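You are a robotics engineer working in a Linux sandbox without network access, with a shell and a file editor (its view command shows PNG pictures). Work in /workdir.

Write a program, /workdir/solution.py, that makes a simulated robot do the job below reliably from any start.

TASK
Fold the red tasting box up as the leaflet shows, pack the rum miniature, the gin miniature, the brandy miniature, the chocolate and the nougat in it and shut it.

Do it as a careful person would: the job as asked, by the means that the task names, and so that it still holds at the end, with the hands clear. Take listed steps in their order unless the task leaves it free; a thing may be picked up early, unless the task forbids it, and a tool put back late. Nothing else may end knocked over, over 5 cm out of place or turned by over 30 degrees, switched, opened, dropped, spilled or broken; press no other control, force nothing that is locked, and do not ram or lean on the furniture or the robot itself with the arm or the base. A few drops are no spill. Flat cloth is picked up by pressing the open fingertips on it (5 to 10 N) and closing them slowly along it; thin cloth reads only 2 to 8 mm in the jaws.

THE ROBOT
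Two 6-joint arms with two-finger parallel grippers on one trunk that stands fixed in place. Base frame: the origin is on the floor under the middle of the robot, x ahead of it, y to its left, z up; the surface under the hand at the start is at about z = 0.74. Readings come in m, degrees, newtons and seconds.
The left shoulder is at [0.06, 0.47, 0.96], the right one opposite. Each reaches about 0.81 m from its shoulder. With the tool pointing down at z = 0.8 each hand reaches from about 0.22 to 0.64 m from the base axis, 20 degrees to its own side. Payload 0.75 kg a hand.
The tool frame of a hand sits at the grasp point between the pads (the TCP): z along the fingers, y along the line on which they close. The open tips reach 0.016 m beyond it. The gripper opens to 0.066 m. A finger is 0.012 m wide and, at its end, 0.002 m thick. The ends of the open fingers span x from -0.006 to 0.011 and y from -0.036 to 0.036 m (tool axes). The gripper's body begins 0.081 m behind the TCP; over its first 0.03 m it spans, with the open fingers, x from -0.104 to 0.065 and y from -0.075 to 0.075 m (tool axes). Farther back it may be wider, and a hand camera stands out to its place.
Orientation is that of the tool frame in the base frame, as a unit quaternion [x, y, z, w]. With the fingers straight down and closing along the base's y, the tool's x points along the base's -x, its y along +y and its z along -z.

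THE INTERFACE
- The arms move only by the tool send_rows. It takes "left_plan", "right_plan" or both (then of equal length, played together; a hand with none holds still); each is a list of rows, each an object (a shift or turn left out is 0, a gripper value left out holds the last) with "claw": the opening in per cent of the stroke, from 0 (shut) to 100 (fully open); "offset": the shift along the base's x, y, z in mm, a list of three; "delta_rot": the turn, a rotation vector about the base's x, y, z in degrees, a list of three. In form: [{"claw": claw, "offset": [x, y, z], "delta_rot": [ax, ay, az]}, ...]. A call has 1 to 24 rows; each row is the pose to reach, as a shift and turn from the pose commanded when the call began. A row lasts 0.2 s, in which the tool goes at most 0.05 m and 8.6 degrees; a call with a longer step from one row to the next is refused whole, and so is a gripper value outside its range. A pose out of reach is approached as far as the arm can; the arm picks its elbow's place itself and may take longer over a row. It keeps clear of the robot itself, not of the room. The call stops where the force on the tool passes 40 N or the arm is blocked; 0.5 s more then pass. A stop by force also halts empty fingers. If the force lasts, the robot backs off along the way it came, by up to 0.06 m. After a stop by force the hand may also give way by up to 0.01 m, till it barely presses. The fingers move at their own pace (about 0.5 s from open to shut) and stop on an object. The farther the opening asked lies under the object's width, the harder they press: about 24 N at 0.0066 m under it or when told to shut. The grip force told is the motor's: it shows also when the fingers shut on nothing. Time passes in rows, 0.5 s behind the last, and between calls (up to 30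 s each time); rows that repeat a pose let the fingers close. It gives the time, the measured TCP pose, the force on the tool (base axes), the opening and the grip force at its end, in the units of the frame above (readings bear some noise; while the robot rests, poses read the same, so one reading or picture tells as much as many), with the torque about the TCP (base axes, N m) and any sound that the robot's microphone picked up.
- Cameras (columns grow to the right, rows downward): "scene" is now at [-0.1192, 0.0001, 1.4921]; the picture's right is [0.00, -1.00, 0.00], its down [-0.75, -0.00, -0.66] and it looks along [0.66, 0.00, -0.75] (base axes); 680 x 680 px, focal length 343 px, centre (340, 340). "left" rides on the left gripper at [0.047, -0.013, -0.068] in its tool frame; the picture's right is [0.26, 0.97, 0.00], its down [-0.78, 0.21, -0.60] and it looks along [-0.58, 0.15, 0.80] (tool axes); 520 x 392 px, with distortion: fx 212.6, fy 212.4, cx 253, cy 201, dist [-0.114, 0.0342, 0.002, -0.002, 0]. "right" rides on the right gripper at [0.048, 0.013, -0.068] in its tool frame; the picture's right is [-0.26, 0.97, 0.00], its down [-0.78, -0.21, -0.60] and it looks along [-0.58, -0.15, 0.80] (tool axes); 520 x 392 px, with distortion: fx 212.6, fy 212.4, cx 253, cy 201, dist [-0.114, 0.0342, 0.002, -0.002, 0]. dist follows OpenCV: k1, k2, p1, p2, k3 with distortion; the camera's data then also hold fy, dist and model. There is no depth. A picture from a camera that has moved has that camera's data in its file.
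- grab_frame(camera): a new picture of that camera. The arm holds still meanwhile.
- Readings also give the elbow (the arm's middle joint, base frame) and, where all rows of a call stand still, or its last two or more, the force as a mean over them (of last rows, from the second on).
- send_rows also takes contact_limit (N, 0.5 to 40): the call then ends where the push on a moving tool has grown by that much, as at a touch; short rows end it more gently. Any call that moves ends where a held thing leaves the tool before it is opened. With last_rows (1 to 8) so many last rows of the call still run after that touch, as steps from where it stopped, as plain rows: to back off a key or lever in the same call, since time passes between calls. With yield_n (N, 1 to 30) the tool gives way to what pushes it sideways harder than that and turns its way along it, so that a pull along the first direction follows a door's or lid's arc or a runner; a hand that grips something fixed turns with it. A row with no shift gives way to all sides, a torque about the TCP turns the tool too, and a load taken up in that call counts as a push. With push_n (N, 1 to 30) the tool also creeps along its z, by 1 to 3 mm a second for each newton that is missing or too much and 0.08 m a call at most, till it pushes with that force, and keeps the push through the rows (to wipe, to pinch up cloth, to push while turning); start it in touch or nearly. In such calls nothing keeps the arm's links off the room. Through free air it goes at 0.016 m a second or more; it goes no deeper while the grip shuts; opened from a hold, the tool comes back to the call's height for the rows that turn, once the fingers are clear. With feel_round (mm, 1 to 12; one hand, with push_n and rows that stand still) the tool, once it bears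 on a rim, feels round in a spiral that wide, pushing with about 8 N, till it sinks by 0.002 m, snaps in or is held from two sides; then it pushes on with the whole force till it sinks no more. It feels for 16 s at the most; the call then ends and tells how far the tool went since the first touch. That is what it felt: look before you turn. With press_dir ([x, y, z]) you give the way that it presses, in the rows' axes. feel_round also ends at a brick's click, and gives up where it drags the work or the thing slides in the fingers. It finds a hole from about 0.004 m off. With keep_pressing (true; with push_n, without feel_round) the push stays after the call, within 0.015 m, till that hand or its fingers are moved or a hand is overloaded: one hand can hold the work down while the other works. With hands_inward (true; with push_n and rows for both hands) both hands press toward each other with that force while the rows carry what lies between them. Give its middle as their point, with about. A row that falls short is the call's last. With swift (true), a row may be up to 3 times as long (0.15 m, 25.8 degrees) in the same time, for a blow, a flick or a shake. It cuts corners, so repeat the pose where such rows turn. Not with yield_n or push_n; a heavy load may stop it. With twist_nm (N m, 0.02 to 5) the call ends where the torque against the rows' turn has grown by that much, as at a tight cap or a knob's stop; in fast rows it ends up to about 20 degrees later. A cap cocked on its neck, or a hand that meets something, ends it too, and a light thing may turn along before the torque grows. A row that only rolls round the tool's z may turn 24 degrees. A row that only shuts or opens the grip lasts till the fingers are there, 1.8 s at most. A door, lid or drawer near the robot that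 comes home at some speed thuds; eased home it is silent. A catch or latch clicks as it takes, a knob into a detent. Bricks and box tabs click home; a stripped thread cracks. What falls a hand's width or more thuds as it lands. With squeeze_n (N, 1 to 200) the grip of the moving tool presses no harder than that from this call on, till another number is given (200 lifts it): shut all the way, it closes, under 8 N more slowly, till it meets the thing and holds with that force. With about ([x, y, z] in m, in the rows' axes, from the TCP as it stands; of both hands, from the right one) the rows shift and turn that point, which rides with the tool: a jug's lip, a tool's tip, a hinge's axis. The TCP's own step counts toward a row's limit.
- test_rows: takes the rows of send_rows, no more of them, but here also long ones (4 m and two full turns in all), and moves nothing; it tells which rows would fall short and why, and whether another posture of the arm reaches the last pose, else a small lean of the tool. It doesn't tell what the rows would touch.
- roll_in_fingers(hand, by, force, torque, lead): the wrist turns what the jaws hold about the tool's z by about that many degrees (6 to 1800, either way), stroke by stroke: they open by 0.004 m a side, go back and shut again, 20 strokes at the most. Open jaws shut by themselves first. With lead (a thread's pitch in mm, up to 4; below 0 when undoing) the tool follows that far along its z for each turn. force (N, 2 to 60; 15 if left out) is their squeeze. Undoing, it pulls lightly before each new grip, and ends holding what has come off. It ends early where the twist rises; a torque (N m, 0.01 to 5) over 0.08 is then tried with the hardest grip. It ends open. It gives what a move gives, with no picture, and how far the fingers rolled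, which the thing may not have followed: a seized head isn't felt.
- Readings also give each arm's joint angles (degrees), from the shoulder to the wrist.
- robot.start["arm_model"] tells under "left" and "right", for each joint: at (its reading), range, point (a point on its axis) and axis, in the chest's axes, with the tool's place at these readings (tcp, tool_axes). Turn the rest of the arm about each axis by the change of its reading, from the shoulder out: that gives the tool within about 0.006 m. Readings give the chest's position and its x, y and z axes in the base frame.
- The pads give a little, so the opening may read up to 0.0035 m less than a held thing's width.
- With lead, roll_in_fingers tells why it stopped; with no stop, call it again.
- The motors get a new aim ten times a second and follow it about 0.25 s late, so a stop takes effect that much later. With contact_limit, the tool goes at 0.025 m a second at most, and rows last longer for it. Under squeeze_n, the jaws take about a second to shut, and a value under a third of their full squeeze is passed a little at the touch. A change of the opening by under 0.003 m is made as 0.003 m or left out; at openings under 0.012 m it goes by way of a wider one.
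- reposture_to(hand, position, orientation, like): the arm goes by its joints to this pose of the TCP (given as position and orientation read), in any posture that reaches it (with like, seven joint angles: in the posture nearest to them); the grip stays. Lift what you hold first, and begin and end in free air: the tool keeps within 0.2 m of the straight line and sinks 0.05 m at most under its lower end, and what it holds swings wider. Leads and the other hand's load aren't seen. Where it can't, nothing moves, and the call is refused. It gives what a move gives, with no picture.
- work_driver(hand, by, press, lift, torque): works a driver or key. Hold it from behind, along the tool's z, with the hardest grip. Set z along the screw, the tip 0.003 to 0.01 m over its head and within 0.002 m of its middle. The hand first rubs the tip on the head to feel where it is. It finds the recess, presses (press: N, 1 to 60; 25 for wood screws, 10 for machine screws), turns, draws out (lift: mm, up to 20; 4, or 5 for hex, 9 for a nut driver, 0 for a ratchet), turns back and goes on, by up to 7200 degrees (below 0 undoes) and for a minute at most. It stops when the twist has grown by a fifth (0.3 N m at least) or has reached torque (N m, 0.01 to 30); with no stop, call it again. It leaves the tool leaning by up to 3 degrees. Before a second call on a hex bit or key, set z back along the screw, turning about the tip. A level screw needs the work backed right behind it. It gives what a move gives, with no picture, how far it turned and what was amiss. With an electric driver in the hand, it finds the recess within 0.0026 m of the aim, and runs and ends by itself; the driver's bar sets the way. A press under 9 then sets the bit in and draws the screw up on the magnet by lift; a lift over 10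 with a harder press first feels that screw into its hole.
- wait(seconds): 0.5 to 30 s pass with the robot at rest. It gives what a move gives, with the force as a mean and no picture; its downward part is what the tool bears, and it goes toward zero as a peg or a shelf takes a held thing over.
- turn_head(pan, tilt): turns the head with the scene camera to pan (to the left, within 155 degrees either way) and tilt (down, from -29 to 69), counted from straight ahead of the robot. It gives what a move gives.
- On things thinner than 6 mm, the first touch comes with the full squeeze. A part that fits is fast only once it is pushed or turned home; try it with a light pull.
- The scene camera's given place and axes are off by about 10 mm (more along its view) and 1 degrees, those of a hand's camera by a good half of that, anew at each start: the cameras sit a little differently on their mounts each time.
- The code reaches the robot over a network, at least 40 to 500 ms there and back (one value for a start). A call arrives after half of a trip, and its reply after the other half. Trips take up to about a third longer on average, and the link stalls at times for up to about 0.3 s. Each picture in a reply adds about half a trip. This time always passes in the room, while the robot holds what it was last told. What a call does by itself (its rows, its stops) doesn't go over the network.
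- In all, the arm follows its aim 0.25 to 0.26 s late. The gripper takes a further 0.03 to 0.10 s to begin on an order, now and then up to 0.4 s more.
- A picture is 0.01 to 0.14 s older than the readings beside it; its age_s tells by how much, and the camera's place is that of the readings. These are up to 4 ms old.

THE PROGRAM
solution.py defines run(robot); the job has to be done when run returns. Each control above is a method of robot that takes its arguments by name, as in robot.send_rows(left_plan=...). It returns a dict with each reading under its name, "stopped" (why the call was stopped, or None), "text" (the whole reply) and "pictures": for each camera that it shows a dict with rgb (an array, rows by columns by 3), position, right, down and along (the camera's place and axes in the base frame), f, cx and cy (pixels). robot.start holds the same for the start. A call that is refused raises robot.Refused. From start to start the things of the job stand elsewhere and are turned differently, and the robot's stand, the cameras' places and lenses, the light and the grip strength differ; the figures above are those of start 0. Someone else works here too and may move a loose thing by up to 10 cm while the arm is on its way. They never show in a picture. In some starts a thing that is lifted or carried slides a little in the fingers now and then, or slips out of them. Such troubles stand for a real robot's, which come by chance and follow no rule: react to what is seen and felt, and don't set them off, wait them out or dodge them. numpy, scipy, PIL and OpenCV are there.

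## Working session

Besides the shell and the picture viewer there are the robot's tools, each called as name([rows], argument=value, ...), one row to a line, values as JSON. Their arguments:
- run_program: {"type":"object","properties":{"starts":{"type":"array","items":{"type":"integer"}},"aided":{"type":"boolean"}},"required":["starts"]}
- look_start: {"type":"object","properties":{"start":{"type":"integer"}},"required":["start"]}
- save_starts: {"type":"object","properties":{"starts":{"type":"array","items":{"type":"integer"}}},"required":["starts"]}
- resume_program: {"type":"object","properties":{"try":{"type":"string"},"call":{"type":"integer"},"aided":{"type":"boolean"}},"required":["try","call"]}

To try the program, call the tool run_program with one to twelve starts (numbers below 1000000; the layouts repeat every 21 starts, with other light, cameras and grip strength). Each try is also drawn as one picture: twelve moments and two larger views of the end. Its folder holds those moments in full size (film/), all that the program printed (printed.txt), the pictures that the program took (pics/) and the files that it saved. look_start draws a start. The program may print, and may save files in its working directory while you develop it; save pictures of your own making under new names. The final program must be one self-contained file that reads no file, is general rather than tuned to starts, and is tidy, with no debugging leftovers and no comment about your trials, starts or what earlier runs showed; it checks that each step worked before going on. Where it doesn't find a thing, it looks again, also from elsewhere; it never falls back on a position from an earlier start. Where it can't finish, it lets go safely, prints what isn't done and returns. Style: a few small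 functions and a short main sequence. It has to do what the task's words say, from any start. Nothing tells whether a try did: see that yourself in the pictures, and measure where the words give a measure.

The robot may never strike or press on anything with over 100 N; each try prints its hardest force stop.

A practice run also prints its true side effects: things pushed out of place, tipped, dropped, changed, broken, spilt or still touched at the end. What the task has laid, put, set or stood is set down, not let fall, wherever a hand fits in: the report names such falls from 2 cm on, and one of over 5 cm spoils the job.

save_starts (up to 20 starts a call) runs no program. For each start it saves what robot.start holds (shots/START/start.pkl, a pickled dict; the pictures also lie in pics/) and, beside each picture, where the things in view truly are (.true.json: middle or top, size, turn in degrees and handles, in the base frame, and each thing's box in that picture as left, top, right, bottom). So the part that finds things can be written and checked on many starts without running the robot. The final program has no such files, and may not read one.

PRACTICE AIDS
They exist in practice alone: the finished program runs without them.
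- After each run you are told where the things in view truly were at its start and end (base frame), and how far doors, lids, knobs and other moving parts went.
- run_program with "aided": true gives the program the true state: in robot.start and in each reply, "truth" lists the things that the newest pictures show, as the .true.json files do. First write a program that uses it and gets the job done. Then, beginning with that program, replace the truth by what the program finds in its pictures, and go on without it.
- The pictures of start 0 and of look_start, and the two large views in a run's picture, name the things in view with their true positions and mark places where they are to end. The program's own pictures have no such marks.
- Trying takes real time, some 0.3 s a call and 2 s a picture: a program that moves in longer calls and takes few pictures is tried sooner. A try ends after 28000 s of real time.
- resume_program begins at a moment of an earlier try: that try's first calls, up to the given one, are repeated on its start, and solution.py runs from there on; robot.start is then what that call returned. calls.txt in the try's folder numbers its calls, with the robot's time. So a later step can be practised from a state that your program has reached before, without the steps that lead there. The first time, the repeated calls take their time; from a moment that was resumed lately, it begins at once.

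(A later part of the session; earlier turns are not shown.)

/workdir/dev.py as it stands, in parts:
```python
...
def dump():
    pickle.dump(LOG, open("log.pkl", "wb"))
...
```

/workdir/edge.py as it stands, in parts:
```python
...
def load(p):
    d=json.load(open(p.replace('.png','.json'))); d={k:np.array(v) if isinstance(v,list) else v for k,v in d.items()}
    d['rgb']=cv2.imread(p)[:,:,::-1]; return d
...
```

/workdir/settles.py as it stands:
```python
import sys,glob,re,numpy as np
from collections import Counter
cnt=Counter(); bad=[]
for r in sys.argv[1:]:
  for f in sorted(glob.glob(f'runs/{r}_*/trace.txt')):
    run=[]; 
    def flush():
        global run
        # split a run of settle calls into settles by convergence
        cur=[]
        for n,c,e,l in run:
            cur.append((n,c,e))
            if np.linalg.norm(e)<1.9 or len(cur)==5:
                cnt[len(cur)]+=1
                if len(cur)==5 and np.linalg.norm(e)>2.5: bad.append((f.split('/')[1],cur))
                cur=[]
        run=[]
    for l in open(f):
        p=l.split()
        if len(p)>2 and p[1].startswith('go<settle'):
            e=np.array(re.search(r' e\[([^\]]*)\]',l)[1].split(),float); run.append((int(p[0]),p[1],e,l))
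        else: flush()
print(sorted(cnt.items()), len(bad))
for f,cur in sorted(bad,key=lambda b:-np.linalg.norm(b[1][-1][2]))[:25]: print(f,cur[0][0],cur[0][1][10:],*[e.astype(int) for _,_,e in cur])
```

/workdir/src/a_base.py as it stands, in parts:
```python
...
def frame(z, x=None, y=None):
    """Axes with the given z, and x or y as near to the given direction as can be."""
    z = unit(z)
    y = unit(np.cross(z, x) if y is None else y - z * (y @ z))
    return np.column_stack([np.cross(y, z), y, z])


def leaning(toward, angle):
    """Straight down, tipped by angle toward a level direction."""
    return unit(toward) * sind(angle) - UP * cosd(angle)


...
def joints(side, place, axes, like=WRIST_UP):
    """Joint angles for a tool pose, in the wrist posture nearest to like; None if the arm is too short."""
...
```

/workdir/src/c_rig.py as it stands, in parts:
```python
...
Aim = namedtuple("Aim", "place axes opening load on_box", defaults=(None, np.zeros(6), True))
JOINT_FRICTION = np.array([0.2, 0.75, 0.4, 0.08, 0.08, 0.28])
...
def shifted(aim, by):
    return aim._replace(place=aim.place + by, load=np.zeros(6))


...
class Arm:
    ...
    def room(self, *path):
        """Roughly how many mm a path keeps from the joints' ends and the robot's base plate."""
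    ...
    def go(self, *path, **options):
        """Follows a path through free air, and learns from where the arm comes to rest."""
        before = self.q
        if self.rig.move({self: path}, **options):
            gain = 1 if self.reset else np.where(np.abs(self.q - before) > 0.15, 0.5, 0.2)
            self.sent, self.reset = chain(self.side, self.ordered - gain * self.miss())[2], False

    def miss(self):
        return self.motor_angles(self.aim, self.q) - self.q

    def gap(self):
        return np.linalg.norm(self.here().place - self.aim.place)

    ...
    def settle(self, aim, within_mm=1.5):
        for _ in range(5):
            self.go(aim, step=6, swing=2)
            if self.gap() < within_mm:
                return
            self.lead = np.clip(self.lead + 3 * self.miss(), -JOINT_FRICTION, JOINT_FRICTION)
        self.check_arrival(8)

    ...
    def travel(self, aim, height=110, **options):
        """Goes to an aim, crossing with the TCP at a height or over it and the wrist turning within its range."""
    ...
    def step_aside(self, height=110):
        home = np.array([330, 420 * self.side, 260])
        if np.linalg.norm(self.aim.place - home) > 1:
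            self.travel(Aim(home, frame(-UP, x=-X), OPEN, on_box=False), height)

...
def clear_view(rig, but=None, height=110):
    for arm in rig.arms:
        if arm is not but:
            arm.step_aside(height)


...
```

run_program(starts=[1006,43,49,56], aided=true)

```text
start 1006: the program ran to its end; ended at 1780 s after 805 calls; force stops 0; side effects: none; picture: runs/095_start1006/film.png
truly, at the start (base frame, m): red tasting box middle [0.399, -0.024, 0.741], turned -4.0 degrees; rum miniature middle [0.287, -0.279, 0.75], turned 180.0 degrees; red tasting box inside top [0.399, -0.022, 0.743], turned -4.0 degrees; gin miniature middle [0.404, -0.297, 0.75], turned -104.0 degrees; brandy miniature middle [0.397, -0.482, 0.75], turned -76.0 degrees; chocolate middle [0.364, 0.359, 0.749], turned -86.0 degrees; nougat middle [0.636, 0.298, 0.749], turned -16.0 degrees; red tasting box left back ear middle [0.281, 0.086, 0.741], turned to 0.0 degrees (shut 90.0, open 0.0); red tasting box back wall middle [0.406, 0.077, 0.741], turned to -0.0 degrees (shut 90.0, open 0.0); red tasting box left lid wing middle [0.299, 0.184, 0.741], turned to 0.0 degrees (shut 90.0, open 0.0); red tasting box inner wall middle [0.386, -0.178, 0.741], turned to 0.0 degrees (shut 90.0, open 0.0); red tasting box lid middle [0.414, 0.172, 0.741], turned to 0.0 degrees (shut 90.0, open 0.0); red tasting box wall top middle [0.389, -0.152, 0.741], turned to -0.0 degrees (shut 90.0, open 0.0); red tasting box left side middle [0.273, -0.014, 0.741], turned to 0.0 degrees (shut 90.0, open 0.0); red tasting box front wall middle [0.391, -0.124, 0.741], turned to -0.0 degrees (shut 90.0, open 0.0); red tasting box lid flap middle [0.421, 0.263, 0.741],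 turned to 0.0 degrees (shut 90.0, open 0.0)
truly, at the end (base frame, m): red tasting box middle [0.391, 0.0, 0.741], turned 1.0 degrees; rum miniature middle [0.445, -0.013, 0.753], turned 1.0 degrees; red tasting box inside top [0.391, 0.001, 0.743], turned 1.0 degrees; gin miniature middle [0.335, -0.012, 0.753], turned 0.0 degrees; brandy miniature middle [0.389, -0.015, 0.753], turned 0.0 degrees; chocolate middle [0.438, 0.054, 0.752], turned 180.0 degrees; nougat middle [0.341, 0.053, 0.752], turned 1.0 degrees; red tasting box wall top middle [0.391, -0.074, 0.789], turned to 92.0 degrees (shut 90.0, open 0.0); red tasting box front wall middle [0.391, -0.077, 0.766], turned to 89.4 degrees (shut 90.0, open 0.0); red tasting box left back ear middle [0.315, 0.072, 0.765], turned to 89.5 degrees (shut 90.0, open 0.0); red tasting box back wall middle [0.39, 0.076, 0.766], turned to 89.3 degrees (shut 90.0, open 0.0); red tasting box inner wall middle [0.391, -0.07, 0.766], turned to 87.2 degrees (shut 90.0, open 0.0); red tasting box right back ear middle [0.465, 0.074, 0.766], turned to 89.5 degrees (shut 90.0, open 0.0)
truly, parts that move: red tasting box left back ear turns from 90 (shut) to 0 (open) degrees: 0 at the start, -4.7 to 149.3 on the way, 89.5 at the end; red tasting box back wall turns from 90 (shut) to 0 (open) degrees: -0 at the start, -2.5 to 90.5 on the way, 89.3 at the end; red tasting box left lid wing turns from 90 (shut) to 0 (open) degrees: 0 at the start, 0 to 138 on the way, 87.8 at the end; red tasting box inner wall turns from 90 (shut) to 0 (open) degrees: 0 at the start, 0 to 134.6 on the way, 87.2 at the end; red tasting box lid turns from 90 (shut) to 0 (open) degrees: 0 at the start, -1.2 to 93.4 on the way, 93.4 at the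 end; red tasting box wall top turns from 90 (shut) to 0 (open) degrees: -0 at the start, -1 to 93.8 on the way, 92 at the end; red tasting box left side turns from 90 (shut) to 0 (open) degrees: 0 at the start, 0 to 137.7 on the way, 89.9 at the end; red tasting box front wall turns from 90 (shut) to 0 (open) degrees: -0 at the start, -1 to 90.7 on the way, 89.4 at the end
DONE
0@0 1@34 2@113 3@240 4@308 5@407 6@559 7@585 8@759 fr89 ri92 in87 ba89 nbe90 fbe90 real 1649s (moves 1470 pics 117)

start 43: the program ran to its end; ended at 1584 s after 804 calls; force stops 0; side effects: none; picture: runs/095_start43/film.png
truly, at the start (base frame, m): red tasting box middle [0.404, -0.103, 0.741], turned -5.0 degrees; rum miniature middle [0.382, -0.471, 0.75], turned 68.0 degrees; red tasting box inside top [0.404, -0.101, 0.743], turned -5.0 degrees; gin miniature middle [0.382, -0.318, 0.75], turned -104.0 degrees; brandy miniature middle [0.574, -0.323, 0.75], turned -174.0 degrees; chocolate middle [0.561, 0.359, 0.749], turned 172.0 degrees; nougat middle [0.446, 0.421, 0.749], turned -64.0 degrees; red tasting box inner wall middle [0.389, -0.257, 0.741], turned to -0.0 degrees (shut 90.0, open 0.0); red tasting box wall top middle [0.392, -0.23, 0.741], turned to -0.0 degrees (shut 90.0, open 0.0); red tasting box front wall middle [0.394, -0.203, 0.741], turned to -0.0 degrees (shut 90.0, open 0.0); red tasting box left lid wing middle [0.307, 0.106, 0.741], turned to 0.0 degrees (shut 90.0, open 0.0); red tasting box left back ear middle [0.288, 0.009, 0.741], turned to 0.0 degrees (shut 90.0, open 0.0); red tasting box right front ear middle [0.519, -0.216, 0.741], turned to -0.0 degrees (shut 90.0, open 0.0); red tasting box lid middle [0.422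, 0.093, 0.741], turned to 0.0 degrees (shut 90.0, open 0.0); red tasting box back wall middle [0.413, -0.002, 0.741], turned to -0.0 degrees (shut 90.0, open 0.0); red tasting box left side middle [0.278, -0.091, 0.741], turned to 0.0 degrees (shut 90.0, open 0.0)
truly, at the end (base frame, m): red tasting box middle [0.388, 0.017, 0.741], turned 1.0 degrees; rum miniature middle [0.443, 0.004, 0.753], turned 2.0 degrees; red tasting box inside top [0.388, 0.019, 0.743], turned 1.0 degrees; gin miniature middle [0.334, 0.004, 0.753], turned 1.0 degrees; brandy miniature middle [0.389, 0.004, 0.753], turned 1.0 degrees; chocolate middle [0.435, 0.071, 0.752], turned 180.0 degrees; nougat middle [0.338, 0.07, 0.752], turned -178.0 degrees; red tasting box left back ear middle [0.312, 0.089, 0.766], turned to 89.8 degrees (shut 90.0, open 0.0); red tasting box back wall middle [0.386, 0.093, 0.766], turned to 90.3 degrees (shut 90.0, open 0.0); red tasting box wall top middle [0.389, -0.057, 0.789], turned to 91.3 degrees (shut 90.0, open 0.0); red tasting box front wall middle [0.389, -0.06, 0.766], turned to 89.4 degrees (shut 90.0, open 0.0); red tasting box right back ear middle [0.461, 0.092, 0.766], turned to 89.8 degrees (shut 90.0, open 0.0); red tasting box inner wall middle [0.389, -0.053, 0.766], turned to 87.9 degrees (shut 90.0, open 0.0)
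truly, parts that move: red tasting box inner wall turns from 90 (shut) to 0 (open) degrees: -0 at the start, -0 to 131.8 on the way, 87.9 at the end; red tasting box wall top turns from 90 (shut) to 0 (open) degrees: -0 at the start, -0.2 to 92.9 on the way, 91.3 at the end; red tasting box front wall turns from 90 (shut) to 0 (open) degrees: -0 at the start, -1.6 to 90.6 on the way, 89.4 at the end; red tasting box left lid wing turns from 90 (shut) to 0 (open) degrees: 0 at the start, 0 to 137.7 on the way, 87.7 at the end; red tasting box left back ear turns from 90 (shut) to 0 (open) degrees: 0 at the start, -3.9 to 150.1 on the way, 89.8 at the end; red tasting box right front ear turns from 90 (shut) to 0 (open) degrees: -0 at the start, -8.6 to 150.1 on the way, 89.6 at the end; red tasting box lid turns from 90 (shut) to 0 (open) degrees: 0 at the start, -1.5 to 92.4 on the way, 92.4 at the end; red tasting box back wall turns from 90 (shut) to 0 (open) degrees: -0 at the start, -2.5 to 90.5 on the way, 90.3 at the end
in_put(("rum",2),("cho",3))
DONE
0@0 1@34 2@89 3@197 4@267 5@381 6@522 7@549 8@757 fr89 ri91 in88 ba90 nbe90 fbe90 real 1500s (moves 1338 pics 96)

start 49: the program ran to its end; ended at 1735 s after 919 calls; force stops 0; side effects: none; picture: runs/095_start49/film.png
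truly, at the start (base frame, m): red tasting box middle [0.452, -0.078, 0.741], turned 33.0 degrees; rum miniature middle [0.375, -0.397, 0.75], turned 150.0 degrees; red tasting box inside top [0.451, -0.077, 0.743], turned 33.0 degrees; gin miniature middle [0.593, -0.382, 0.75], turned -75.0 degrees; brandy miniature middle [0.502, -0.48, 0.75], turned -93.0 degrees; chocolate middle [0.421, 0.341, 0.749], turned 3.0 degrees; nougat middle [0.542, 0.3, 0.749], turned -89.0 degrees; red tasting box lid middle [0.344, 0.086, 0.741], turned to -0.0 degrees (shut 90.0, open 0.0); red tasting box back wall middle [0.396, 0.006, 0.741], turned to -0.0 degrees (shut 90.0, open 0.0); red tasting box left lid wing middle [0.246, 0.025, 0.741], turned to 0.0 degrees (shut 90.0, open 0.0); red tasting box lid flap middle [0.294, 0.162, 0.741], turned to 0.0 degrees (shut 90.0, open 0.0); red tasting box right lid wing middle [0.438, 0.152, 0.741], turned to 0.0 degrees (shut 90.0, open 0.0); red tasting box left back ear middle [0.292, -0.064, 0.741], turned to 0.0 degrees (shut 90.0, open 0.0); red tasting box right back ear middle [0.501, 0.074, 0.741], turned to 0.0 degrees (shut 90.0, open 0.0); red tasting box left front ear middle [0.403, -0.233, 0.741], turned to -0.0 degrees (shut 90.0, open 0.0); red tasting box inner wall middle [0.537, -0.208, 0.741], turned to -0.0 degrees (shut 90.0, open 0.0)
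truly, at the end (base frame, m): red tasting box middle [0.398, 0.009, 0.741], turned 0.0 degrees; rum miniature middle [0.454, -0.003, 0.753], turned 1.0 degrees; red tasting box inside top [0.398, 0.011, 0.743], turned 0.0 degrees; gin miniature middle [0.345, -0.005, 0.753], turned 0.0 degrees; brandy miniature middle [0.399, -0.005, 0.753], turned 0.0 degrees; chocolate middle [0.443, 0.063, 0.752], turned 179.0 degrees; nougat middle [0.35, 0.06, 0.752], turned 1.0 degrees; red tasting box left back ear middle [0.323, 0.082, 0.766], turned to 89.5 degrees (shut 90.0, open 0.0); red tasting box back wall middle [0.397, 0.086, 0.766], turned to 89.1 degrees (shut 90.0, open 0.0); red tasting box wall top middle [0.398, -0.065, 0.79], turned to 90.2 degrees (shut 90.0, open 0.0); red tasting box right back ear middle [0.472, 0.083, 0.766], turned to 89.5 degrees (shut 90.0, open 0.0); red tasting box front wall middle [0.398, -0.068, 0.766], turned to 89.4 degrees (shut 90.0, open 0.0); red tasting box inner wall middle [0.398, -0.061, 0.766], turned to 88.9 degrees (shut 90.0, open 0.0)
truly, parts that move: red tasting box lid turns from 90 (shut) to 0 (open) degrees: -0 at the start, -0.3 to 93.5 on the way, 93.5 at the end; red tasting box back wall turns from 90 (shut) to 0 (open) degrees: -0 at the start, -1.9 to 90.5 on the way, 89.1 at the end; red tasting box left lid wing turns from 90 (shut) to 0 (open) degrees: 0 at the start, 0 to 137.4 on the way, 87.8 at the end; red tasting box lid flap turns from 90 (shut) to 0 (open) degrees: 0 at the start, 0 to 137.5 on the way, 86.5 at the end; red tasting box right lid wing turns from 90 (shut) to 0 (open) degrees: 0 at the start, 0 to 137.8 on the way, 87.8 at the end; red tasting box left back ear turns from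 90 (shut) to 0 (open) degrees: 0 at the start, -4.3 to 149.8 on the way, 89.5 at the end; red tasting box right back ear turns from 90 (shut) to 0 (open) degrees: 0 at the start, -6.8 to 150.2 on the way, 89.5 at the end; red tasting box left front ear turns from 90 (shut) to 0 (open) degrees: -0 at the start, -4.2 to 150.1 on the way, 89.6 at the end
in_put(("rum",2),("cho",3))
DONE
0@0 1@34 2@113 3@276 4@345 5@450 6@641 7@667 8@874 fr89 ri90 in89 ba89 nbe90 fbe90 real 1620s (moves 1445 pics 102)

start 56: the program ran to its end; ended at 1821 s after 854 calls; force stops 0; side effects: none; picture: runs/095_start56/film.png
truly, at the start (base frame, m): red tasting box middle [0.39, -0.223, 0.741], turned 4.0 degrees; rum miniature middle [0.336, -0.451, 0.75], turned 12.0 degrees; red tasting box inside top [0.39, -0.221, 0.743], turned 4.0 degrees; gin miniature middle [0.401, -0.609, 0.75], turned -43.0 degrees; brandy miniature middle [0.472, -0.503, 0.75], turned -70.0 degrees; chocolate middle [0.351, 0.28, 0.749], turned 62.0 degrees; nougat middle [0.485, 0.234, 0.749], turned 99.0 degrees; red tasting box left lid wing middle [0.26, -0.032, 0.741], turned to 0.0 degrees (shut 90.0, open 0.0); red tasting box lid middle [0.376, -0.027, 0.741], turned to -0.0 degrees (shut 90.0, open 0.0); red tasting box left back ear middle [0.257, -0.132, 0.741], turned to 0.0 degrees (shut 90.0, open 0.0); red tasting box lid flap middle [0.369, 0.064, 0.741], turned to 0.0 degrees (shut 90.0, open 0.0); red tasting box back wall middle [0.382, -0.122, 0.741], turned to 0.0 degrees (shut 90.0, open 0.0); red tasting box right lid wing middle [0.49, -0.015, 0.741], turned to 0.0 degrees (shut 90.0, open 0.0); red tasting box left side middle [0.264, -0.232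, 0.741], turned to 0.0 degrees (shut 90.0, open 0.0); red tasting box left front ear middle [0.272, -0.334, 0.741], turned to 0.0 degrees (shut 90.0, open 0.0); red tasting box right back ear middle [0.508, -0.114, 0.741], turned to 0.0 degrees (shut 90.0, open 0.0)
truly, at the end (base frame, m): red tasting box middle [0.385, 0.008, 0.741], turned 1.0 degrees; rum miniature middle [0.442, -0.006, 0.753], turned 1.0 degrees; red tasting box inside top [0.385, 0.009, 0.743], turned 1.0 degrees; gin miniature middle [0.332, -0.007, 0.753], turned 1.0 degrees; brandy miniature middle [0.387, -0.007, 0.753], turned 1.0 degrees; chocolate middle [0.429, 0.062, 0.752], turned -180.0 degrees; nougat middle [0.338, 0.059, 0.752], turned 1.0 degrees; red tasting box back wall middle [0.384, 0.084, 0.766], turned to 90.4 degrees (shut 90.0, open 0.0); red tasting box left back ear middle [0.309, 0.079, 0.766], turned to 89.9 degrees (shut 90.0, open 0.0); red tasting box wall top middle [0.387, -0.066, 0.79], turned to 89.5 degrees (shut 90.0, open 0.0); red tasting box front wall middle [0.387, -0.069, 0.766], turned to 89.4 degrees (shut 90.0, open 0.0); red tasting box inner wall middle [0.387, -0.062, 0.766], turned to 89.6 degrees (shut 90.0, open 0.0); red tasting box right back ear middle [0.459, 0.082, 0.766], turned to 89.9 degrees (shut 90.0, open 0.0)
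truly, parts that move: red tasting box left lid wing turns from 90 (shut) to 0 (open) degrees: 0 at the start, 0 to 136.9 on the way, 87.8 at the end; red tasting box lid turns from 90 (shut) to 0 (open) degrees: -0 at the start, -1.6 to 92.3 on the way, 92.3 at the end; red tasting box left back ear turns from 90 (shut) to 0 (open) degrees: 0 at the start, -4.2 to 149.6 on the way, 89.9 at the end; red tasting box lid flap turns from 90 (shut) to 0 (open) degrees: 0 at the start, 0 to 137.5 on the way, 88 at the end; red tasting box back wall turns from 90 (shut) to 0 (open) degrees: 0 at the start, -2.4 to 90.5 on the way, 90.4 at the end; red tasting box right lid wing turns from 90 (shut) to 0 (open) degrees: 0 at the start, 0 to 139.4 on the way, 87.8 at the end; red tasting box left side turns from 90 (shut) to 0 (open) degrees: 0 at the start, 0 to 137.4 on the way, 89.3 at the end; red tasting box left front ear turns from 90 (shut) to 0 (open) degrees: 0 at the start, -4.1 to 149.8 on the way, 89.6 at the end
in_put(("gin",3),("nou",2))
DONE
0@0 1@34 2@69 3@221 4@288 5@388 6@540 7@565 8@807 ri90 in90 ba90 nbe90 fbe90 real 1696s (moves 1498 pics 129)
```

```bash
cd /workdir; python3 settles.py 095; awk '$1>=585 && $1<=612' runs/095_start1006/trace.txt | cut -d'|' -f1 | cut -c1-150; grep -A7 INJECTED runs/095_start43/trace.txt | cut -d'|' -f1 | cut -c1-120
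```

```text
[(1, 265), (2, 83), (3, 40), (4, 18), (5, 19)] 3
095_start43 665 put [ 2 -1  4] [3 0 2] [ 1 -2 -1] [ 3  1 -1] [ 1 -1 -3]
095_start56 194 prise [-1 -4 -4] [ 0 -1 -3] [-2  1 -3] [0 3 0] [-1  3  0]
095_start43 509 astride [ 0  2 -3] [-3  1 -2] [ 1 -1  2] [ 2 -1  2] [-2  1 -2]
585 FIT s 410/512 0.87 box [387.5  19.3   0.1] err [-1.5 -1.7  0.1] fr88 ri94/92 in93 ba42/42 li1/0 fl82/81 ns90 nfe89/90 nbe89/87 nw81/80 fs89 ffe87 
586 SURVEY rum  [ 577. -427.   90.] err [-1. -1.] gin  [ 506.5 -425.5   90. ] err [-0.5  0.5] bran [ 398.5 -482.5   15. ] err [ 1.5 -0.5] choc [325.  
587 go<travel<take  R[189 -453 63] e[0 3 2] F[1 1 1] w66.0 g0 
588 SIGHT rum miniature [ 577. -424.   90.    0.] moved [0. 3. 0.] err [-1.  2.  0.] score 2.13 tilt 0
589 go<settle<take  R[188 -453 29] e[0 1 -1] F[0 -1 1] w66.0 g0 
590 SIGHT rum miniature [ 577. -424.   90.    0.] moved [0. 0. 0.] err [-1.  2.  0.] score 1.87 tilt 0
591 go<settle<lift  R[188 -452 6] e[0 1 0] F[-1 0 1] w66.0 g0 
592 work<lift<take  R[189 -452 5] e[0 1 -1] F[-2 1 2] w41.2 g24 
593 go<lift<take  R[188 -453 23] e[-1 0 -3] F[0 -1 -3] w41.2 g24 
594 go<travel<carry  R[69 -74 70] e[15 -54 4] F[-6 -5 -1] w41.2 g24 
595 go<travel<carry  R[54 -19 67] e[0 1 1] F[0 0 1] w41.2 g24 
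597 FIT s 375/460 0.87 box [387.4  19.3   0.2] err [-1.6 -1.7  0.2] fr88/89 ri94/92 in93/87 ba42/42 fl82 ns90/90 nfe89 nbe89/87 nw81 fs89/90 ffe87 fbe
597 FIT R 6/11 0.85 box [387.4  19.4   0.2] err [-1.6 -1.6  0.2] fr88/89 ri94/92 in93/87 ba42/42 fl82 ns90/90 nfe89 nbe88/87 nw81 fs89/90 ffe87 fbe88/
598 go<settle<put  R[53 -19 67] e[-1 1 1] F[-6 -6 0] w41.2 g24 
599 go<settle<put  R[54 -20 14] e[-1 0 0] F[1 0 0] w41.2 g24 
600 go<settle<put  R[53 -34 8] e[-1 0 -4] F[6 8 -5] w41.2 g24 
601 go<settle<put  R[53 -36 10] e[-1 -2 -2] F[5 7 -4] w41.2 g24 
602 go<settle<put  R[54 -35 11] e[0 -1 -1] F[0 2 -4] w41.2 g24 
603 go<settle<put  R[56 -28 15] e[2 -1 3] F[-6 -6 0] w41.2 g24 
604 go<settle<put  R[55 -27 15] e[1 0 3] F[-4 -5 0] w41.2 g24 
605 go<settle<put  R[55 -27 12] e[1 0 0] F[-5 -6 0] w41.2 g24 
606 work<put<carry  R[55 -26 9] e[1 1 1] F[-3 -3 1] w41.2 g24 
607 work<put<carry  R[54 -25 9] e[0 2 1] F[-6 -6 2] w49.2 g0 
608 work<put<carry  R[53 -25 61] e[-1 2 -1] F[1 -1 -3] w49.2 g0 
609 work<put<carry  R[53 -25 62] e[-1 2 0] F[1 0 -3] w60.4 g0 
610 FIT s 369/467 0.86 box [389.7  13.   -0.6] err [-1.3 -1.   0.4] fr88/89 ri94/92 in93/87 ba41/41 li1 fl82 ns90/90 nfe89 nbe88/87 nw81 fs89/89 ffe87
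611 SIGHT rum miniature [443.6   3.   90.4   3. ] moved [0. 5. 1.] err [-1.4  1.   0.4] score 0.95 tilt 0
612 go<settle<carry  R[54 -17 34] e[0 2 1] F[-5 -5 2] w50.4 g0 
570 FAILED g<put<carry INJECTED in put rum miniature
571 go<travel<set_down  R[13 -418 77] e[11 86 56] F[5 2 -2] w41.3 g26 
572 go<travel<set_down  R[1 -505 25] e[0 0 4] F[0 1 1] w41.3 g26 
573 work<set_down<carry  R[1 -506 19] e[0 -1 2] F[0 0 1] w41.3 g26 
574 work<set_down<carry  R[1 -507 15] e[0 -1 2] F[0 -1 1] w41.3 g26 
575 work<set_down<carry  R[0 -507 11] e[-1 -1 2] F[0 0 1] w41.3 g26 
576 work<set_down<carry  R[0 -506 6] e[-1 -1 1] F[-1 -1 4] w41.3 g26 
577 work<let_go<set_down  R[2 -506 11] e[3 0 3] F[0 0 -2] w65.9 g0 
--
691 FAILED g<put<carry INJECTED in put chocolate
692 go<travel<set_down  L[-49 317 182] e[18 -70 161] F[4 -1 0] w35.6 g5 
693 go<travel<set_down  L[-69 388 21] e[-1 2 0] F[1 0 1] w35.6 g5 
694 work<set_down<carry  L[-69 389 15] e[-1 2 -2] F[1 1 1] w35.6 g4 
695 work<set_down<carry  L[-69 389 11] e[-1 2 -2] F[1 0 1] w35.6 g5 
696 work<set_down<carry  L[-69 388 8] e[-1 2 -1] F[0 1 1] w35.6 g5 
697 work<set_down<carry  L[-69 389 4] e[-1 2 -1] F[0 2 6] w35.6 g5 
698 work<let_go<set_down  L[-69 389 7] e[1 1 1] F[2 0 -3] w65.6 g0 
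```

```bash
cd /workdir && python3 - <<'E'
import json,numpy as np,pickle
from scipy.spatial.transform import Rotation as R
s=pickle.load(open('shots/1006/start.pkl','rb'))
p=s['pictures']['right']; A=R.from_quat(s['right_orientation']).as_matrix()
C=np.array([p['right'],p['down'],p['along']]).T
m=(np.array(p['position'])-s['right_position'])@A; M=A.T@C
j=json.load(open('runs/092_start1006/pics/597_right.json'))
C=np.array([j['right'],j['down'],j['along']]).T; A=C@M.T
print(np.array(j['position'])-A@m, R.from_matrix(A).as_quat())
E
cat > solution.py <<'E'
def run(robot):
    print(robot.start["text"])
E
```

```text
[ 0.4447247  -0.00458568  0.82047568] [ 0.72016857  0.68298696  0.07734523 -0.09435973]
```

resume_program(try="092_start1006", call=564)

```text
start 1006: the program ran to its end; ended at 1366 s after 0 calls; force stops 0; side effects: flask rum is still touched; picture: runs/096_start1006/film.png
truly, at the start (base frame, m): red tasting box middle [0.399, -0.024, 0.741], turned -4.0 degrees; rum miniature middle [0.287, -0.279, 0.75], turned 180.0 degrees; red tasting box inside top [0.399, -0.022, 0.743], turned -4.0 degrees; gin miniature middle [0.404, -0.297, 0.75], turned -104.0 degrees; brandy miniature middle [0.397, -0.482, 0.75], turned -76.0 degrees; chocolate middle [0.364, 0.359, 0.749], turned -86.0 degrees; nougat middle [0.636, 0.298, 0.749], turned -16.0 degrees; red tasting box left back ear middle [0.281, 0.086, 0.741], turned to 0.0 degrees (shut 90.0, open 0.0); red tasting box back wall middle [0.406, 0.077, 0.741], turned to -0.0 degrees (shut 90.0, open 0.0); red tasting box left lid wing middle [0.299, 0.184, 0.741], turned to 0.0 degrees (shut 90.0, open 0.0); red tasting box inner wall middle [0.386, -0.178, 0.741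], turned to 0.0 degrees (shut 90.0, open 0.0); red tasting box lid middle [0.414, 0.172, 0.741], turned to 0.0 degrees (shut 90.0, open 0.0); red tasting box wall top middle [0.389, -0.152, 0.741], turned to -0.0 degrees (shut 90.0, open 0.0); red tasting box left side middle [0.273, -0.014, 0.741], turned to 0.0 degrees (shut 90.0, open 0.0); red tasting box front wall middle [0.391, -0.124, 0.741], turned to -0.0 degrees (shut 90.0, open 0.0); red tasting box lid flap middle [0.421, 0.263, 0.741], turned to 0.0 degrees (shut 90.0, open 0.0)
truly, at the end (base frame, m): red tasting box middle [0.393, 0.025, 0.741], turned 1.0 degrees; rum miniature middle [0.451, 0.019, 0.821], turned 1.0 degrees; red tasting box inside top [0.393, 0.027, 0.743], turned 1.0 degrees; gin miniature middle [0.507, -0.427, 0.75], turned 0.0 degrees; brandy miniature middle [0.397, -0.482, 0.75], turned -76.0 degrees; chocolate middle [0.326, 0.423, 0.749], turned -90.0 degrees; nougat middle [0.397, 0.425, 0.749], turned -90.0 degrees; red tasting box right side middle [0.495, 0.027, 0.766], turned to 89.6 degrees (shut 90.0, open 0.0); red tasting box wall top middle [0.394, -0.048, 0.789], turned to 92.2 degrees (shut 90.0, open 0.0); red tasting box inner wall middle [0.394, -0.045, 0.766], turned to 87.0 degrees (shut 90.0, open 0.0); red tasting box front wall middle [0.394, -0.052, 0.766], turned to 89.4 degrees (shut 90.0, open 0.0); red tasting box right back ear middle [0.467, 0.1, 0.766], turned to 87.9 degrees (shut 90.0, open 0.0); red tasting box back wall middle [0.392, 0.12, 0.758], turned to 41.9 degrees (shut 90.0, open 0.0); red tasting box left side middle [0.291, 0.024, 0.766], turned to 89.6 degrees (shut 90.0, open 0.0); red tasting box left back ear middle [0.317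, 0.098, 0.766], turned to 87.6 degrees (shut 90.0, open 0.0); red tasting box right lid wing middle [0.49, 0.182, 0.837], turned to 82.9 degrees (shut 90.0, open 0.0)
truly, parts that move: red tasting box left back ear turns from 90 (shut) to 0 (open) degrees: 0 at the start, -5.1 to 149.6 on the way, 87.6 at the end; red tasting box back wall turns from 90 (shut) to 0 (open) degrees: -0 at the start, -1.7 to 90.5 on the way, 41.9 at the end; red tasting box left lid wing turns from 90 (shut) to 0 (open) degrees: 0 at the start, 0 to 137.1 on the way, 80 at the end; red tasting box inner wall turns from 90 (shut) to 0 (open) degrees: 0 at the start, 0 to 126.1 on the way, 87 at the end; red tasting box lid turns from 90 (shut) to 0 (open) degrees: 0 at the start, 0 to 1.7 on the way, 0.2 at the end; red tasting box wall top turns from 90 (shut) to 0 (open) degrees: -0 at the start, -0.2 to 93.7 on the way, 92.2 at the end; red tasting box left side turns from 90 (shut) to 0 (open) degrees: 0 at the start, 0 to 138 on the way, 89.6 at the end; red tasting box front wall turns from 90 (shut) to 0 (open) degrees: -0 at the start, -0.5 to 90.6 on the way, 89.4 at the end
t: 1366.0
left_position: [0.3307, 0.421, 1.0055]
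left_orientation: [0.011, 1.0, -0.012, 0.013]
left_wrist_force: [0.5, -0.1, 0.0]
left_wrist_torque: [-0.01, -0.01, 0.02]
left_grip_width: 0.0656
left_grasp_force: 0.0
left_joint angles: [9.5, -15.8, 0.0, 117.3, 1.1, 77.0, 8.0]
left_elbow: [0.036, 0.4742, 1.265]
right_position: [0.4518, 0.0003, 0.8295]
right_orientation: [0.72, 0.681, 0.088, -0.098]
right_wrist_force: [-2.3, -3.1, -2.1]
right_wrist_torque: [0.01, -0.04, 0.0]
right_grip_width: 0.0412
right_grasp_force: 24.2
right_joint angles: [46.7, 55.2, 0.0, 46.3, 11.6, 68.0, 136.4]
right_elbow: [0.2521, -0.2659, 1.082]
right joints allow a turn about the tool's z of: [30.0, -310.0]
chest position: [0.0002, 0.0001, 0.96]
chest axes: [[1.0, 0.0, 0.0], [0.0, 1.0, 0.0], [0.0, 0.0, 1.0]]
head pan, tilt: [-5.9, 50.0]
```

```bash
cd /workdir
cat > exp_settle.py <<'E'
def experiment(rig):
    rng, data = np.random.default_rng(1), []
    clear_view(rig, height=230)
    for arm in (rig.right, rig.left):
        s = arm.side
        for k in range(9):
            place = np.array([rng.choice([450, 450, 395, 340]), s * rng.uniform(-15, 10), 120])
            aim = Aim(place, frame(leaning(-s * Y, 12), x=-s * Y), 40, on_box=False)
            if arm.room(aim) < 0: aim = aim._replace(axes=frame(leaning(-s * Y, 24), x=-s * Y))
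            if arm.room(aim) < 0: aim = aim._replace(axes=frame(leaning(-s * Y, 24), x=s * Y))
            arm.travel(shifted(aim, [0, 60 * s, 10]), 130); arm.go(shifted(aim, [0, 0, 7]), step=20)
            for off in ([rng.normal(0, 2), rng.normal(0, 2), 0], [0, 0, -40], [0, 14 * s, -42], [0, 7 * s, -42]):
                a, seq = shifted(aim, off), []
                for _ in range(4):
                    q0, c0 = arm.q, joints(s, *arm.sent, arm.q)
                    arm.go(a, step=6, swing=2)
                    seq.append((arm.ordered - c0, arm.q - q0, arm.miss(), arm.gap(), arm.q))
                    if arm.gap() < 0.8: break
                    arm.lead = np.clip(arm.lead + 3 * arm.miss(), -JOINT_FRICTION, JOINT_FRICTION)
                data.append((arm.name, k, seq))
        arm.step_aside(230)
    pickle.dump(data, open("settle.pkl", "wb"))
STEPS = (("x", experiment),)
E
./mk; cat exp_settle.py >> solution.py; python3 -m py_compile solution.py
```

```text
(no output)
```

run_program(starts=[1006,42,48,57], aided=true)

```text
start 1006: the program ran to its end; ended at 383 s after 279 calls; force stops 0; side effects: none; picture: runs/097_start1006/film.png
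truly, at the start (base frame, m): red tasting box middle [0.399, -0.024, 0.741], turned -4.0 degrees; rum miniature middle [0.287, -0.279, 0.75], turned 180.0 degrees; red tasting box inside top [0.399, -0.022, 0.743], turned -4.0 degrees; gin miniature middle [0.404, -0.297, 0.75], turned -104.0 degrees; brandy miniature middle [0.397, -0.482, 0.75], turned -76.0 degrees; chocolate middle [0.364, 0.359, 0.749], turned -86.0 degrees; nougat middle [0.636, 0.298, 0.749], turned -16.0 degrees; red tasting box left back ear middle [0.281, 0.086, 0.741], turned to 0.0 degrees (shut 90.0, open 0.0); red tasting box back wall middle [0.406, 0.077, 0.741], turned to -0.0 degrees (shut 90.0, open 0.0); red tasting box left lid wing middle [0.299, 0.184, 0.741], turned to 0.0 degrees (shut 90.0, open 0.0); red tasting box inner wall middle [0.386, -0.178, 0.741], turned to 0.0 degrees (shut 90.0, open 0.0); red tasting box lid middle [0.414, 0.172, 0.741], turned to 0.0 degrees (shut 90.0, open 0.0); red tasting box wall top middle [0.389, -0.152, 0.741], turned to -0.0 degrees (shut 90.0, open 0.0); red tasting box left side middle [0.273, -0.014, 0.741], turned to 0.0 degrees (shut 90.0, open 0.0); red tasting box front wall middle [0.391, -0.124, 0.741], turned to -0.0 degrees (shut 90.0, open 0.0); red tasting box lid flap middle [0.421, 0.263, 0.741], turned to 0.0 degrees (shut 90.0, open 0.0)
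truly, at the end (base frame, m): red tasting box middle [0.399, -0.024, 0.741], turned -4.0 degrees; rum miniature middle [0.287, -0.279, 0.75], turned 180.0 degrees; red tasting box inside top [0.399, -0.022, 0.743], turned -4.0 degrees; gin miniature middle [0.404, -0.297, 0.75], turned -104.0 degrees; brandy miniature middle [0.397, -0.482, 0.75], turned -76.0 degrees; chocolate middle [0.364, 0.359, 0.749], turned -86.0 degrees; nougat middle [0.636, 0.298, 0.749], turned -16.0 degrees; red tasting box lid flap middle [0.421, 0.263, 0.741], turned to 0.0 degrees (shut 90.0, open 0.0); red tasting box left lid wing middle [0.299, 0.184, 0.741], turned to 0.0 degrees (shut 90.0, open 0.0); red tasting box inner wall middle [0.386, -0.178, 0.741], turned to 0.0 degrees (shut 90.0, open 0.0); red tasting box lid middle [0.414, 0.172, 0.741], turned to 0.0 degrees (shut 90.0, open 0.0); red tasting box wall top middle [0.389, -0.152, 0.741], turned to -0.0 degrees (shut 90.0, open 0.0); red tasting box front wall middle [0.391, -0.124, 0.741], turned to -0.0 degrees (shut 90.0, open 0.0); red tasting box left front ear middle [0.265, -0.116, 0.741], turned to -0.0 degrees (shut 90.0, open 0.0); red tasting box right lid wing middle [0.529, 0.166, 0.741], turned to 0.0 degrees (shut 90.0, open 0.0); red tasting box left back ear middle [0.281, 0.086, 0.741], turned to 0.0 degrees (shut 90.0, open 0.0)
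truly, parts that move: red tasting box left back ear turns from 90 (shut) to 0 (open) degrees: 0 at the start, 0 to 0 on the way, 0 at the end; red tasting box back wall turns from 90 (shut) to 0 (open) degrees: -0 at the start, -0 to -0 on the way, -0 at the end; red tasting box left lid wing turns from 90 (shut) to 0 (open) degrees: 0 at the start, 0 to 0 on the way, 0 at the end; red tasting box inner wall turns from 90 (shut) to 0 (open) degrees: 0 at the start, 0 to 0 on the way, 0 at the end; red tasting box lid turns from 90 (shut) to 0 (open) degrees: 0 at the start, 0 to 0 on the way, 0 at the end; red tasting box wall top turns from 90 (shut) to 0 (open) degrees: -0 at the start, -0 to -0 on the way, -0 at the end; red tasting box left side turns from 90 (shut) to 0 (open) degrees: 0 at the start, 0 to 0 on the way, 0 at the end; red tasting box front wall turns from 90 (shut) to 0 (open) degrees: -0 at the start, -0 to -0 on the way, -0 at the end
DONE
0@0  real 172s (moves 168 pics 0)

start 42: the program ran to its end; ended at 402 s after 311 calls; force stops 0; side effects: none; picture: runs/097_start42/film.png
truly, at the start (base frame, m): red tasting box middle [0.395, 0.125, 0.741], turned 137.0 degrees; rum miniature middle [0.529, -0.433, 0.75], turned -111.0 degrees; red tasting box inside top [0.394, 0.123, 0.743], turned 137.0 degrees; gin miniature middle [0.375, -0.299, 0.75], turned -10.0 degrees; brandy miniature middle [0.282, -0.233, 0.75], turned 91.0 degrees; chocolate middle [0.371, 0.387, 0.749], turned -27.0 degrees; nougat middle [0.645, 0.408, 0.749], turned 132.0 degrees; red tasting box left lid wing middle [0.345, -0.1, 0.741], turned to 0.0 degrees (shut 90.0, open 0.0); red tasting box front wall middle [0.463, 0.199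, 0.741], turned to -0.0 degrees (shut 90.0, open 0.0); red tasting box right side middle [0.302, 0.21, 0.741], turned to 0.0 degrees (shut 90.0, open 0.0); red tasting box wall top middle [0.482, 0.219, 0.741], turned to -0.0 degrees (shut 90.0, open 0.0); red tasting box right front ear middle [0.372, 0.285, 0.741], turned to -0.0 degrees (shut 90.0, open 0.0); red tasting box left back ear middle [0.42, -0.034, 0.741], turned to 0.0 degrees (shut 90.0, open 0.0); red tasting box inner wall middle [0.5, 0.239, 0.741], turned to -0.0 degrees (shut 90.0, open 0.0); red tasting box back wall middle [0.327, 0.05, 0.741], turned to -0.0 degrees (shut 90.0, open 0.0); red tasting box right back ear middle [0.235, 0.136, 0.741], turned to 0.0 degrees (shut 90.0, open 0.0)
truly, at the end (base frame, m): red tasting box middle [0.395, 0.125, 0.741], turned 137.0 degrees; rum miniature middle [0.529, -0.433, 0.75], turned -111.0 degrees; red tasting box inside top [0.394, 0.123, 0.743], turned 137.0 degrees; gin miniature middle [0.375, -0.299, 0.75], turned -10.0 degrees; brandy miniature middle [0.282, -0.233, 0.75], turned 91.0 degrees; chocolate middle [0.371, 0.387, 0.749], turned -27.0 degrees; nougat middle [0.645, 0.408, 0.749], turned 132.0 degrees; red tasting box right front ear middle [0.372, 0.285, 0.741], turned to -0.0 degrees (shut 90.0, open 0.0); red tasting box right side middle [0.302, 0.21, 0.741], turned to 0.0 degrees (shut 90.0, open 0.0); red tasting box inner wall middle [0.5, 0.239, 0.741], turned to -0.0 degrees (shut 90.0, open 0.0); red tasting box wall top middle [0.482, 0.219, 0.741], turned to -0.0 degrees (shut 90.0, open 0.0); red tasting box front wall middle [0.463, 0.199, 0.741], turned to -0.0 degrees (shut 90.0, open 0.0); red tasting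 box right back ear middle [0.235, 0.136, 0.741], turned to 0.0 degrees (shut 90.0, open 0.0); red tasting box left lid wing middle [0.345, -0.1, 0.741], turned to 0.0 degrees (shut 90.0, open 0.0); red tasting box lid flap middle [0.201, -0.087, 0.741], turned to 0.0 degrees (shut 90.0, open 0.0)
truly, parts that move: red tasting box left lid wing turns from 90 (shut) to 0 (open) degrees: 0 at the start, 0 to 0 on the way, 0 at the end; red tasting box front wall turns from 90 (shut) to 0 (open) degrees: -0 at the start, -0 to -0 on the way, -0 at the end; red tasting box right side turns from 90 (shut) to 0 (open) degrees: 0 at the start, 0 to 0 on the way, 0 at the end; red tasting box wall top turns from 90 (shut) to 0 (open) degrees: -0 at the start, -0 to -0 on the way, -0 at the end; red tasting box right front ear turns from 90 (shut) to 0 (open) degrees: -0 at the start, -0 to -0 on the way, -0 at the end; red tasting box left back ear turns from 90 (shut) to 0 (open) degrees: 0 at the start, 0 to 0 on the way, 0 at the end; red tasting box inner wall turns from 90 (shut) to 0 (open) degrees: -0 at the start, -0 to -0 on the way, -0 at the end; red tasting box back wall turns from 90 (shut) to 0 (open) degrees: -0 at the start, -0 to -0 on the way, -0 at the end
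DONE
0@0  real 187s (moves 183 pics 0)

start 48: the program ran to its end; ended at 379 s after 295 calls; force stops 0; side effects: none; picture: runs/097_start48/film.png
truly, at the start (base frame, m): red tasting box middle [0.426, 0.088, 0.741], turned -173.0 degrees; rum miniature middle [0.426, -0.34, 0.75], turned 172.0 degrees; red tasting box inside top [0.426, 0.087, 0.743], turned -173.0 degrees; gin miniature middle [0.563, -0.296, 0.75], turned 135.0 degrees; brandy miniature middle [0.327, -0.238, 0.75], turned 126.0 degrees; chocolate middle [0.341, 0.385, 0.749], turned 107.0 degrees; nougat middle [0.463, 0.353, 0.749], turned -152.0 degrees; red tasting box right front ear middle [0.289, 0.176, 0.741], turned to -0.0 degrees (shut 90.0, open 0.0); red tasting box right side middle [0.301, 0.074, 0.741], turned to 0.0 degrees (shut 90.0, open 0.0); red tasting box front wall middle [0.414, 0.189, 0.741], turned to -0.0 degrees (shut 90.0, open 0.0); red tasting box wall top middle [0.411, 0.216, 0.741], turned to -0.0 degrees (shut 90.0, open 0.0); red tasting box right lid wing middle [0.334, -0.123, 0.741], turned to 0.0 degrees (shut 90.0, open 0.0); red tasting box inner wall middle [0.408, 0.243, 0.741], turned to 0.0 degrees (shut 90.0, open 0.0); red tasting box right back ear middle [0.313, -0.025, 0.741], turned to 0.0 degrees (shut 90.0, open 0.0); red tasting box lid middle [0.448, -0.106, 0.741], turned to 0.0 degrees (shut 90.0, open 0.0); red tasting box back wall middle [0.437, -0.012, 0.741], turned to -0.0 degrees (shut 90.0, open 0.0)
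truly, at the end (base frame, m): red tasting box middle [0.426, 0.088, 0.741], turned -173.0 degrees; rum miniature middle [0.426, -0.34, 0.75], turned 172.0 degrees; red tasting box inside top [0.426, 0.087, 0.743], turned -173.0 degrees; gin miniature middle [0.563, -0.296, 0.75], turned 135.0 degrees; brandy miniature middle [0.327, -0.238, 0.75], turned 126.0 degrees; chocolate middle [0.341, 0.385, 0.749], turned 107.0 degrees; nougat middle [0.463, 0.353, 0.749], turned -152.0 degrees; red tasting box inner wall middle [0.408, 0.243, 0.741], turned to 0.0 degrees (shut 90.0, open 0.0); red tasting box wall top middle [0.411, 0.216, 0.741], turned to -0.0 degrees (shut 90.0, open 0.0); red tasting box front wall middle [0.414, 0.189, 0.741], turned to -0.0 degrees (shut 90.0, open 0.0); red tasting box right front ear middle [0.289, 0.176, 0.741], turned to -0.0 degrees (shut 90.0, open 0.0); red tasting box lid flap middle [0.459, -0.197, 0.741], turned to 0.0 degrees (shut 90.0, open 0.0); red tasting box right lid wing middle [0.334, -0.123, 0.741], turned to 0.0 degrees (shut 90.0, open 0.0); red tasting box left front ear middle [0.539, 0.205, 0.741], turned to -0.0 degrees (shut 90.0, open 0.0); red tasting box lid middle [0.448, -0.106, 0.741], turned to 0.0 degrees (shut 90.0, open 0.0); red tasting box right side middle [0.301, 0.074, 0.741], turned to 0.0 degrees (shut 90.0, open 0.0)
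truly, parts that move: red tasting box right front ear turns from 90 (shut) to 0 (open) degrees: -0 at the start, -0 to -0 on the way, -0 at the end; red tasting box right side turns from 90 (shut) to 0 (open) degrees: 0 at the start, 0 to 0 on the way, 0 at the end; red tasting box front wall turns from 90 (shut) to 0 (open) degrees: -0 at the start, -0 to -0 on the way, -0 at the end; red tasting box wall top turns from 90 (shut) to 0 (open) degrees: -0 at the start, -0 to -0 on the way, -0 at the end; red tasting box right lid wing turns from 90 (shut) to 0 (open) degrees: 0 at the start, 0 to 0 on the way, 0 at the end; red tasting box inner wall turns from 90 (shut) to 0 (open) degrees: 0 at the start, 0 to 0 on the way, 0 at the end; red tasting box right back ear turns from 90 (shut) to 0 (open) degrees: 0 at the start, 0 to 0 on the way, 0 at the end; red tasting box lid turns from 90 (shut) to 0 (open) degrees: 0 at the start, 0 to 0 on the way, 0 at the end
DONE
0@0  real 170s (moves 166 pics 0)

start 57: the program ran to its end; ended at 366 s after 288 calls; force stops 0; side effects: none; picture: runs/097_start57/film.png
truly, at the start (base frame, m): red tasting box middle [0.449, 0.041, 0.741], turned -20.0 degrees; rum miniature middle [0.347, -0.237, 0.75], turned 92.0 degrees; red tasting box inside top [0.45, 0.043, 0.743], turned -20.0 degrees; gin miniature middle [0.349, -0.382, 0.75], turned 147.0 degrees; brandy miniature middle [0.579, -0.391, 0.75], turned 169.0 degrees; chocolate middle [0.357, 0.44, 0.749], turned 67.0 degrees; nougat middle [0.579, 0.437, 0.749], turned -112.0 degrees; red tasting box inner wall middle [0.396, -0.105, 0.741], turned to -0.0 degrees (shut 90.0, open 0.0); red tasting box wall top middle [0.405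, -0.079, 0.741], turned to -0.0 degrees (shut 90.0, open 0.0); red tasting box front wall middle [0.415, -0.054, 0.741], turned to -0.0 degrees (shut 90.0, open 0.0); red tasting box left front ear middle [0.296, -0.013, 0.741], turned to -0.0 degrees (shut 90.0, open 0.0); red tasting box left side middle [0.331, 0.084, 0.741], turned to 0.0 degrees (shut 90.0, open 0.0); red tasting box left back ear middle [0.365, 0.178, 0.741], turned to 0.0 degrees (shut 90.0, open 0.0); red tasting box right front ear middle [0.532, -0.098, 0.741], turned to -0.0 degrees (shut 90.0, open 0.0); red tasting box back wall middle [0.483, 0.136, 0.741], turned to -0.0 degrees (shut 90.0, open 0.0); red tasting box left lid wing middle [0.408, 0.268, 0.741], turned to 0.0 degrees (shut 90.0, open 0.0)
truly, at the end (base frame, m): red tasting box middle [0.449, 0.041, 0.741], turned -20.0 degrees; rum miniature middle [0.347, -0.237, 0.75], turned 92.0 degrees; red tasting box inside top [0.45, 0.043, 0.743], turned -20.0 degrees; gin miniature middle [0.349, -0.382, 0.75], turned 147.0 degrees; brandy miniature middle [0.579, -0.391, 0.75], turned 169.0 degrees; chocolate middle [0.357, 0.44, 0.749], turned 67.0 degrees; nougat middle [0.579, 0.437, 0.749], turned -112.0 degrees; red tasting box left lid wing middle [0.408, 0.268, 0.741], turned to 0.0 degrees (shut 90.0, open 0.0); red tasting box lid flap middle [0.547, 0.311, 0.741], turned to 0.0 degrees (shut 90.0, open 0.0); red tasting box left back ear middle [0.365, 0.178, 0.741], turned to 0.0 degrees (shut 90.0, open 0.0); red tasting box lid middle [0.516, 0.226, 0.741], turned to 0.0 degrees (shut 90.0, open 0.0); red tasting box back wall middle [0.483, 0.136, 0.741], turned to -0.0 degrees (shut 90.0, open 0.0); red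 tasting box inner wall middle [0.396, -0.105, 0.741], turned to -0.0 degrees (shut 90.0, open 0.0); red tasting box left side middle [0.331, 0.084, 0.741], turned to 0.0 degrees (shut 90.0, open 0.0); red tasting box wall top middle [0.405, -0.079, 0.741], turned to -0.0 degrees (shut 90.0, open 0.0)
truly, parts that move: red tasting box inner wall turns from 90 (shut) to 0 (open) degrees: -0 at the start, -0 to -0 on the way, -0 at the end; red tasting box wall top turns from 90 (shut) to 0 (open) degrees: -0 at the start, -0 to -0 on the way, -0 at the end; red tasting box front wall turns from 90 (shut) to 0 (open) degrees: -0 at the start, -0 to -0 on the way, -0 at the end; red tasting box left front ear turns from 90 (shut) to 0 (open) degrees: -0 at the start, -0 to -0 on the way, -0 at the end; red tasting box left side turns from 90 (shut) to 0 (open) degrees: 0 at the start, 0 to 0 on the way, 0 at the end; red tasting box left back ear turns from 90 (shut) to 0 (open) degrees: 0 at the start, 0 to 0 on the way, 0 at the end; red tasting box right front ear turns from 90 (shut) to 0 (open) degrees: -0 at the start, -0 to -0 on the way, -0 at the end; red tasting box back wall turns from 90 (shut) to 0 (open) degrees: -0 at the start, -0 to -0 on the way, -0 at the end
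DONE
0@0  real 170s (moves 166 pics 0)
```

```bash
cd /workdir && cat > sx.py <<'E'
import pickle,glob,sys,numpy as np
import matplotlib; matplotlib.use('Agg'); import matplotlib.pyplot as plt
np.set_printoptions(precision=2,suppress=True,linewidth=200)
fs=sorted(glob.glob(f'runs/{sys.argv[1]}_*/settle.pkl'))
fig,ax=plt.subplots(len(fs),4,figsize=(16,3.2*len(fs)))
for i,f in enumerate(fs):
    d=pickle.load(open(f,'rb'))
    for arm in ('right','left'):
        g=np.array([[s[min(k,len(s)-1)][3] for k in range(4)] for a,_,s in d if a==arm])
        print(f.split('/')[1],arm,'rms',np.sqrt((g**2).mean(0)),'max',g.max(0))
    for c,j in enumerate((0,1,2,4)):
        for arm,col in (('right','r'),('left','b')):
            P=np.array([(b[0][j]*np.sign(a[1][j]),b[1][j]*np.sign(a[1][j])) for n,_,s in d if n==arm for a,b in zip(s,s[1:]) if abs(a[1][j])>0.12]).reshape(-1,2)
            ax[i,c].plot(*P.T,col+'.')
        ax[i,c].grid(); ax[i,c].set_title(f"{f.split('/')[1]} J{j+1}"); ax[i,c].set_xlim(-2.2,1); ax[i,c].set_ylim(-1.4,.8)
plt.tight_layout(); plt.savefig('v/a.png',dpi=75)
d=pickle.load(open(fs[0],'rb'))
for a,k,s in sorted(d,key=lambda e:-e[2][-1][3])[:3]:
    print(a,k)
    for r in s: print('  dc',r[0][:5],'dq',r[1][:5],'miss',r[2][:5],f'{r[3]:.1f}')
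E
python3 sx.py 097
```

```text
Traceback (most recent call last):
  File "/workdir/sx.py", line 2, in <module>
    import matplotlib; matplotlib.use('Agg'); import matplotlib.pyplot as plt
    ^^^^^^^^^^^^^^^^^
ModuleNotFoundError: No module named 'matplotlib'
```

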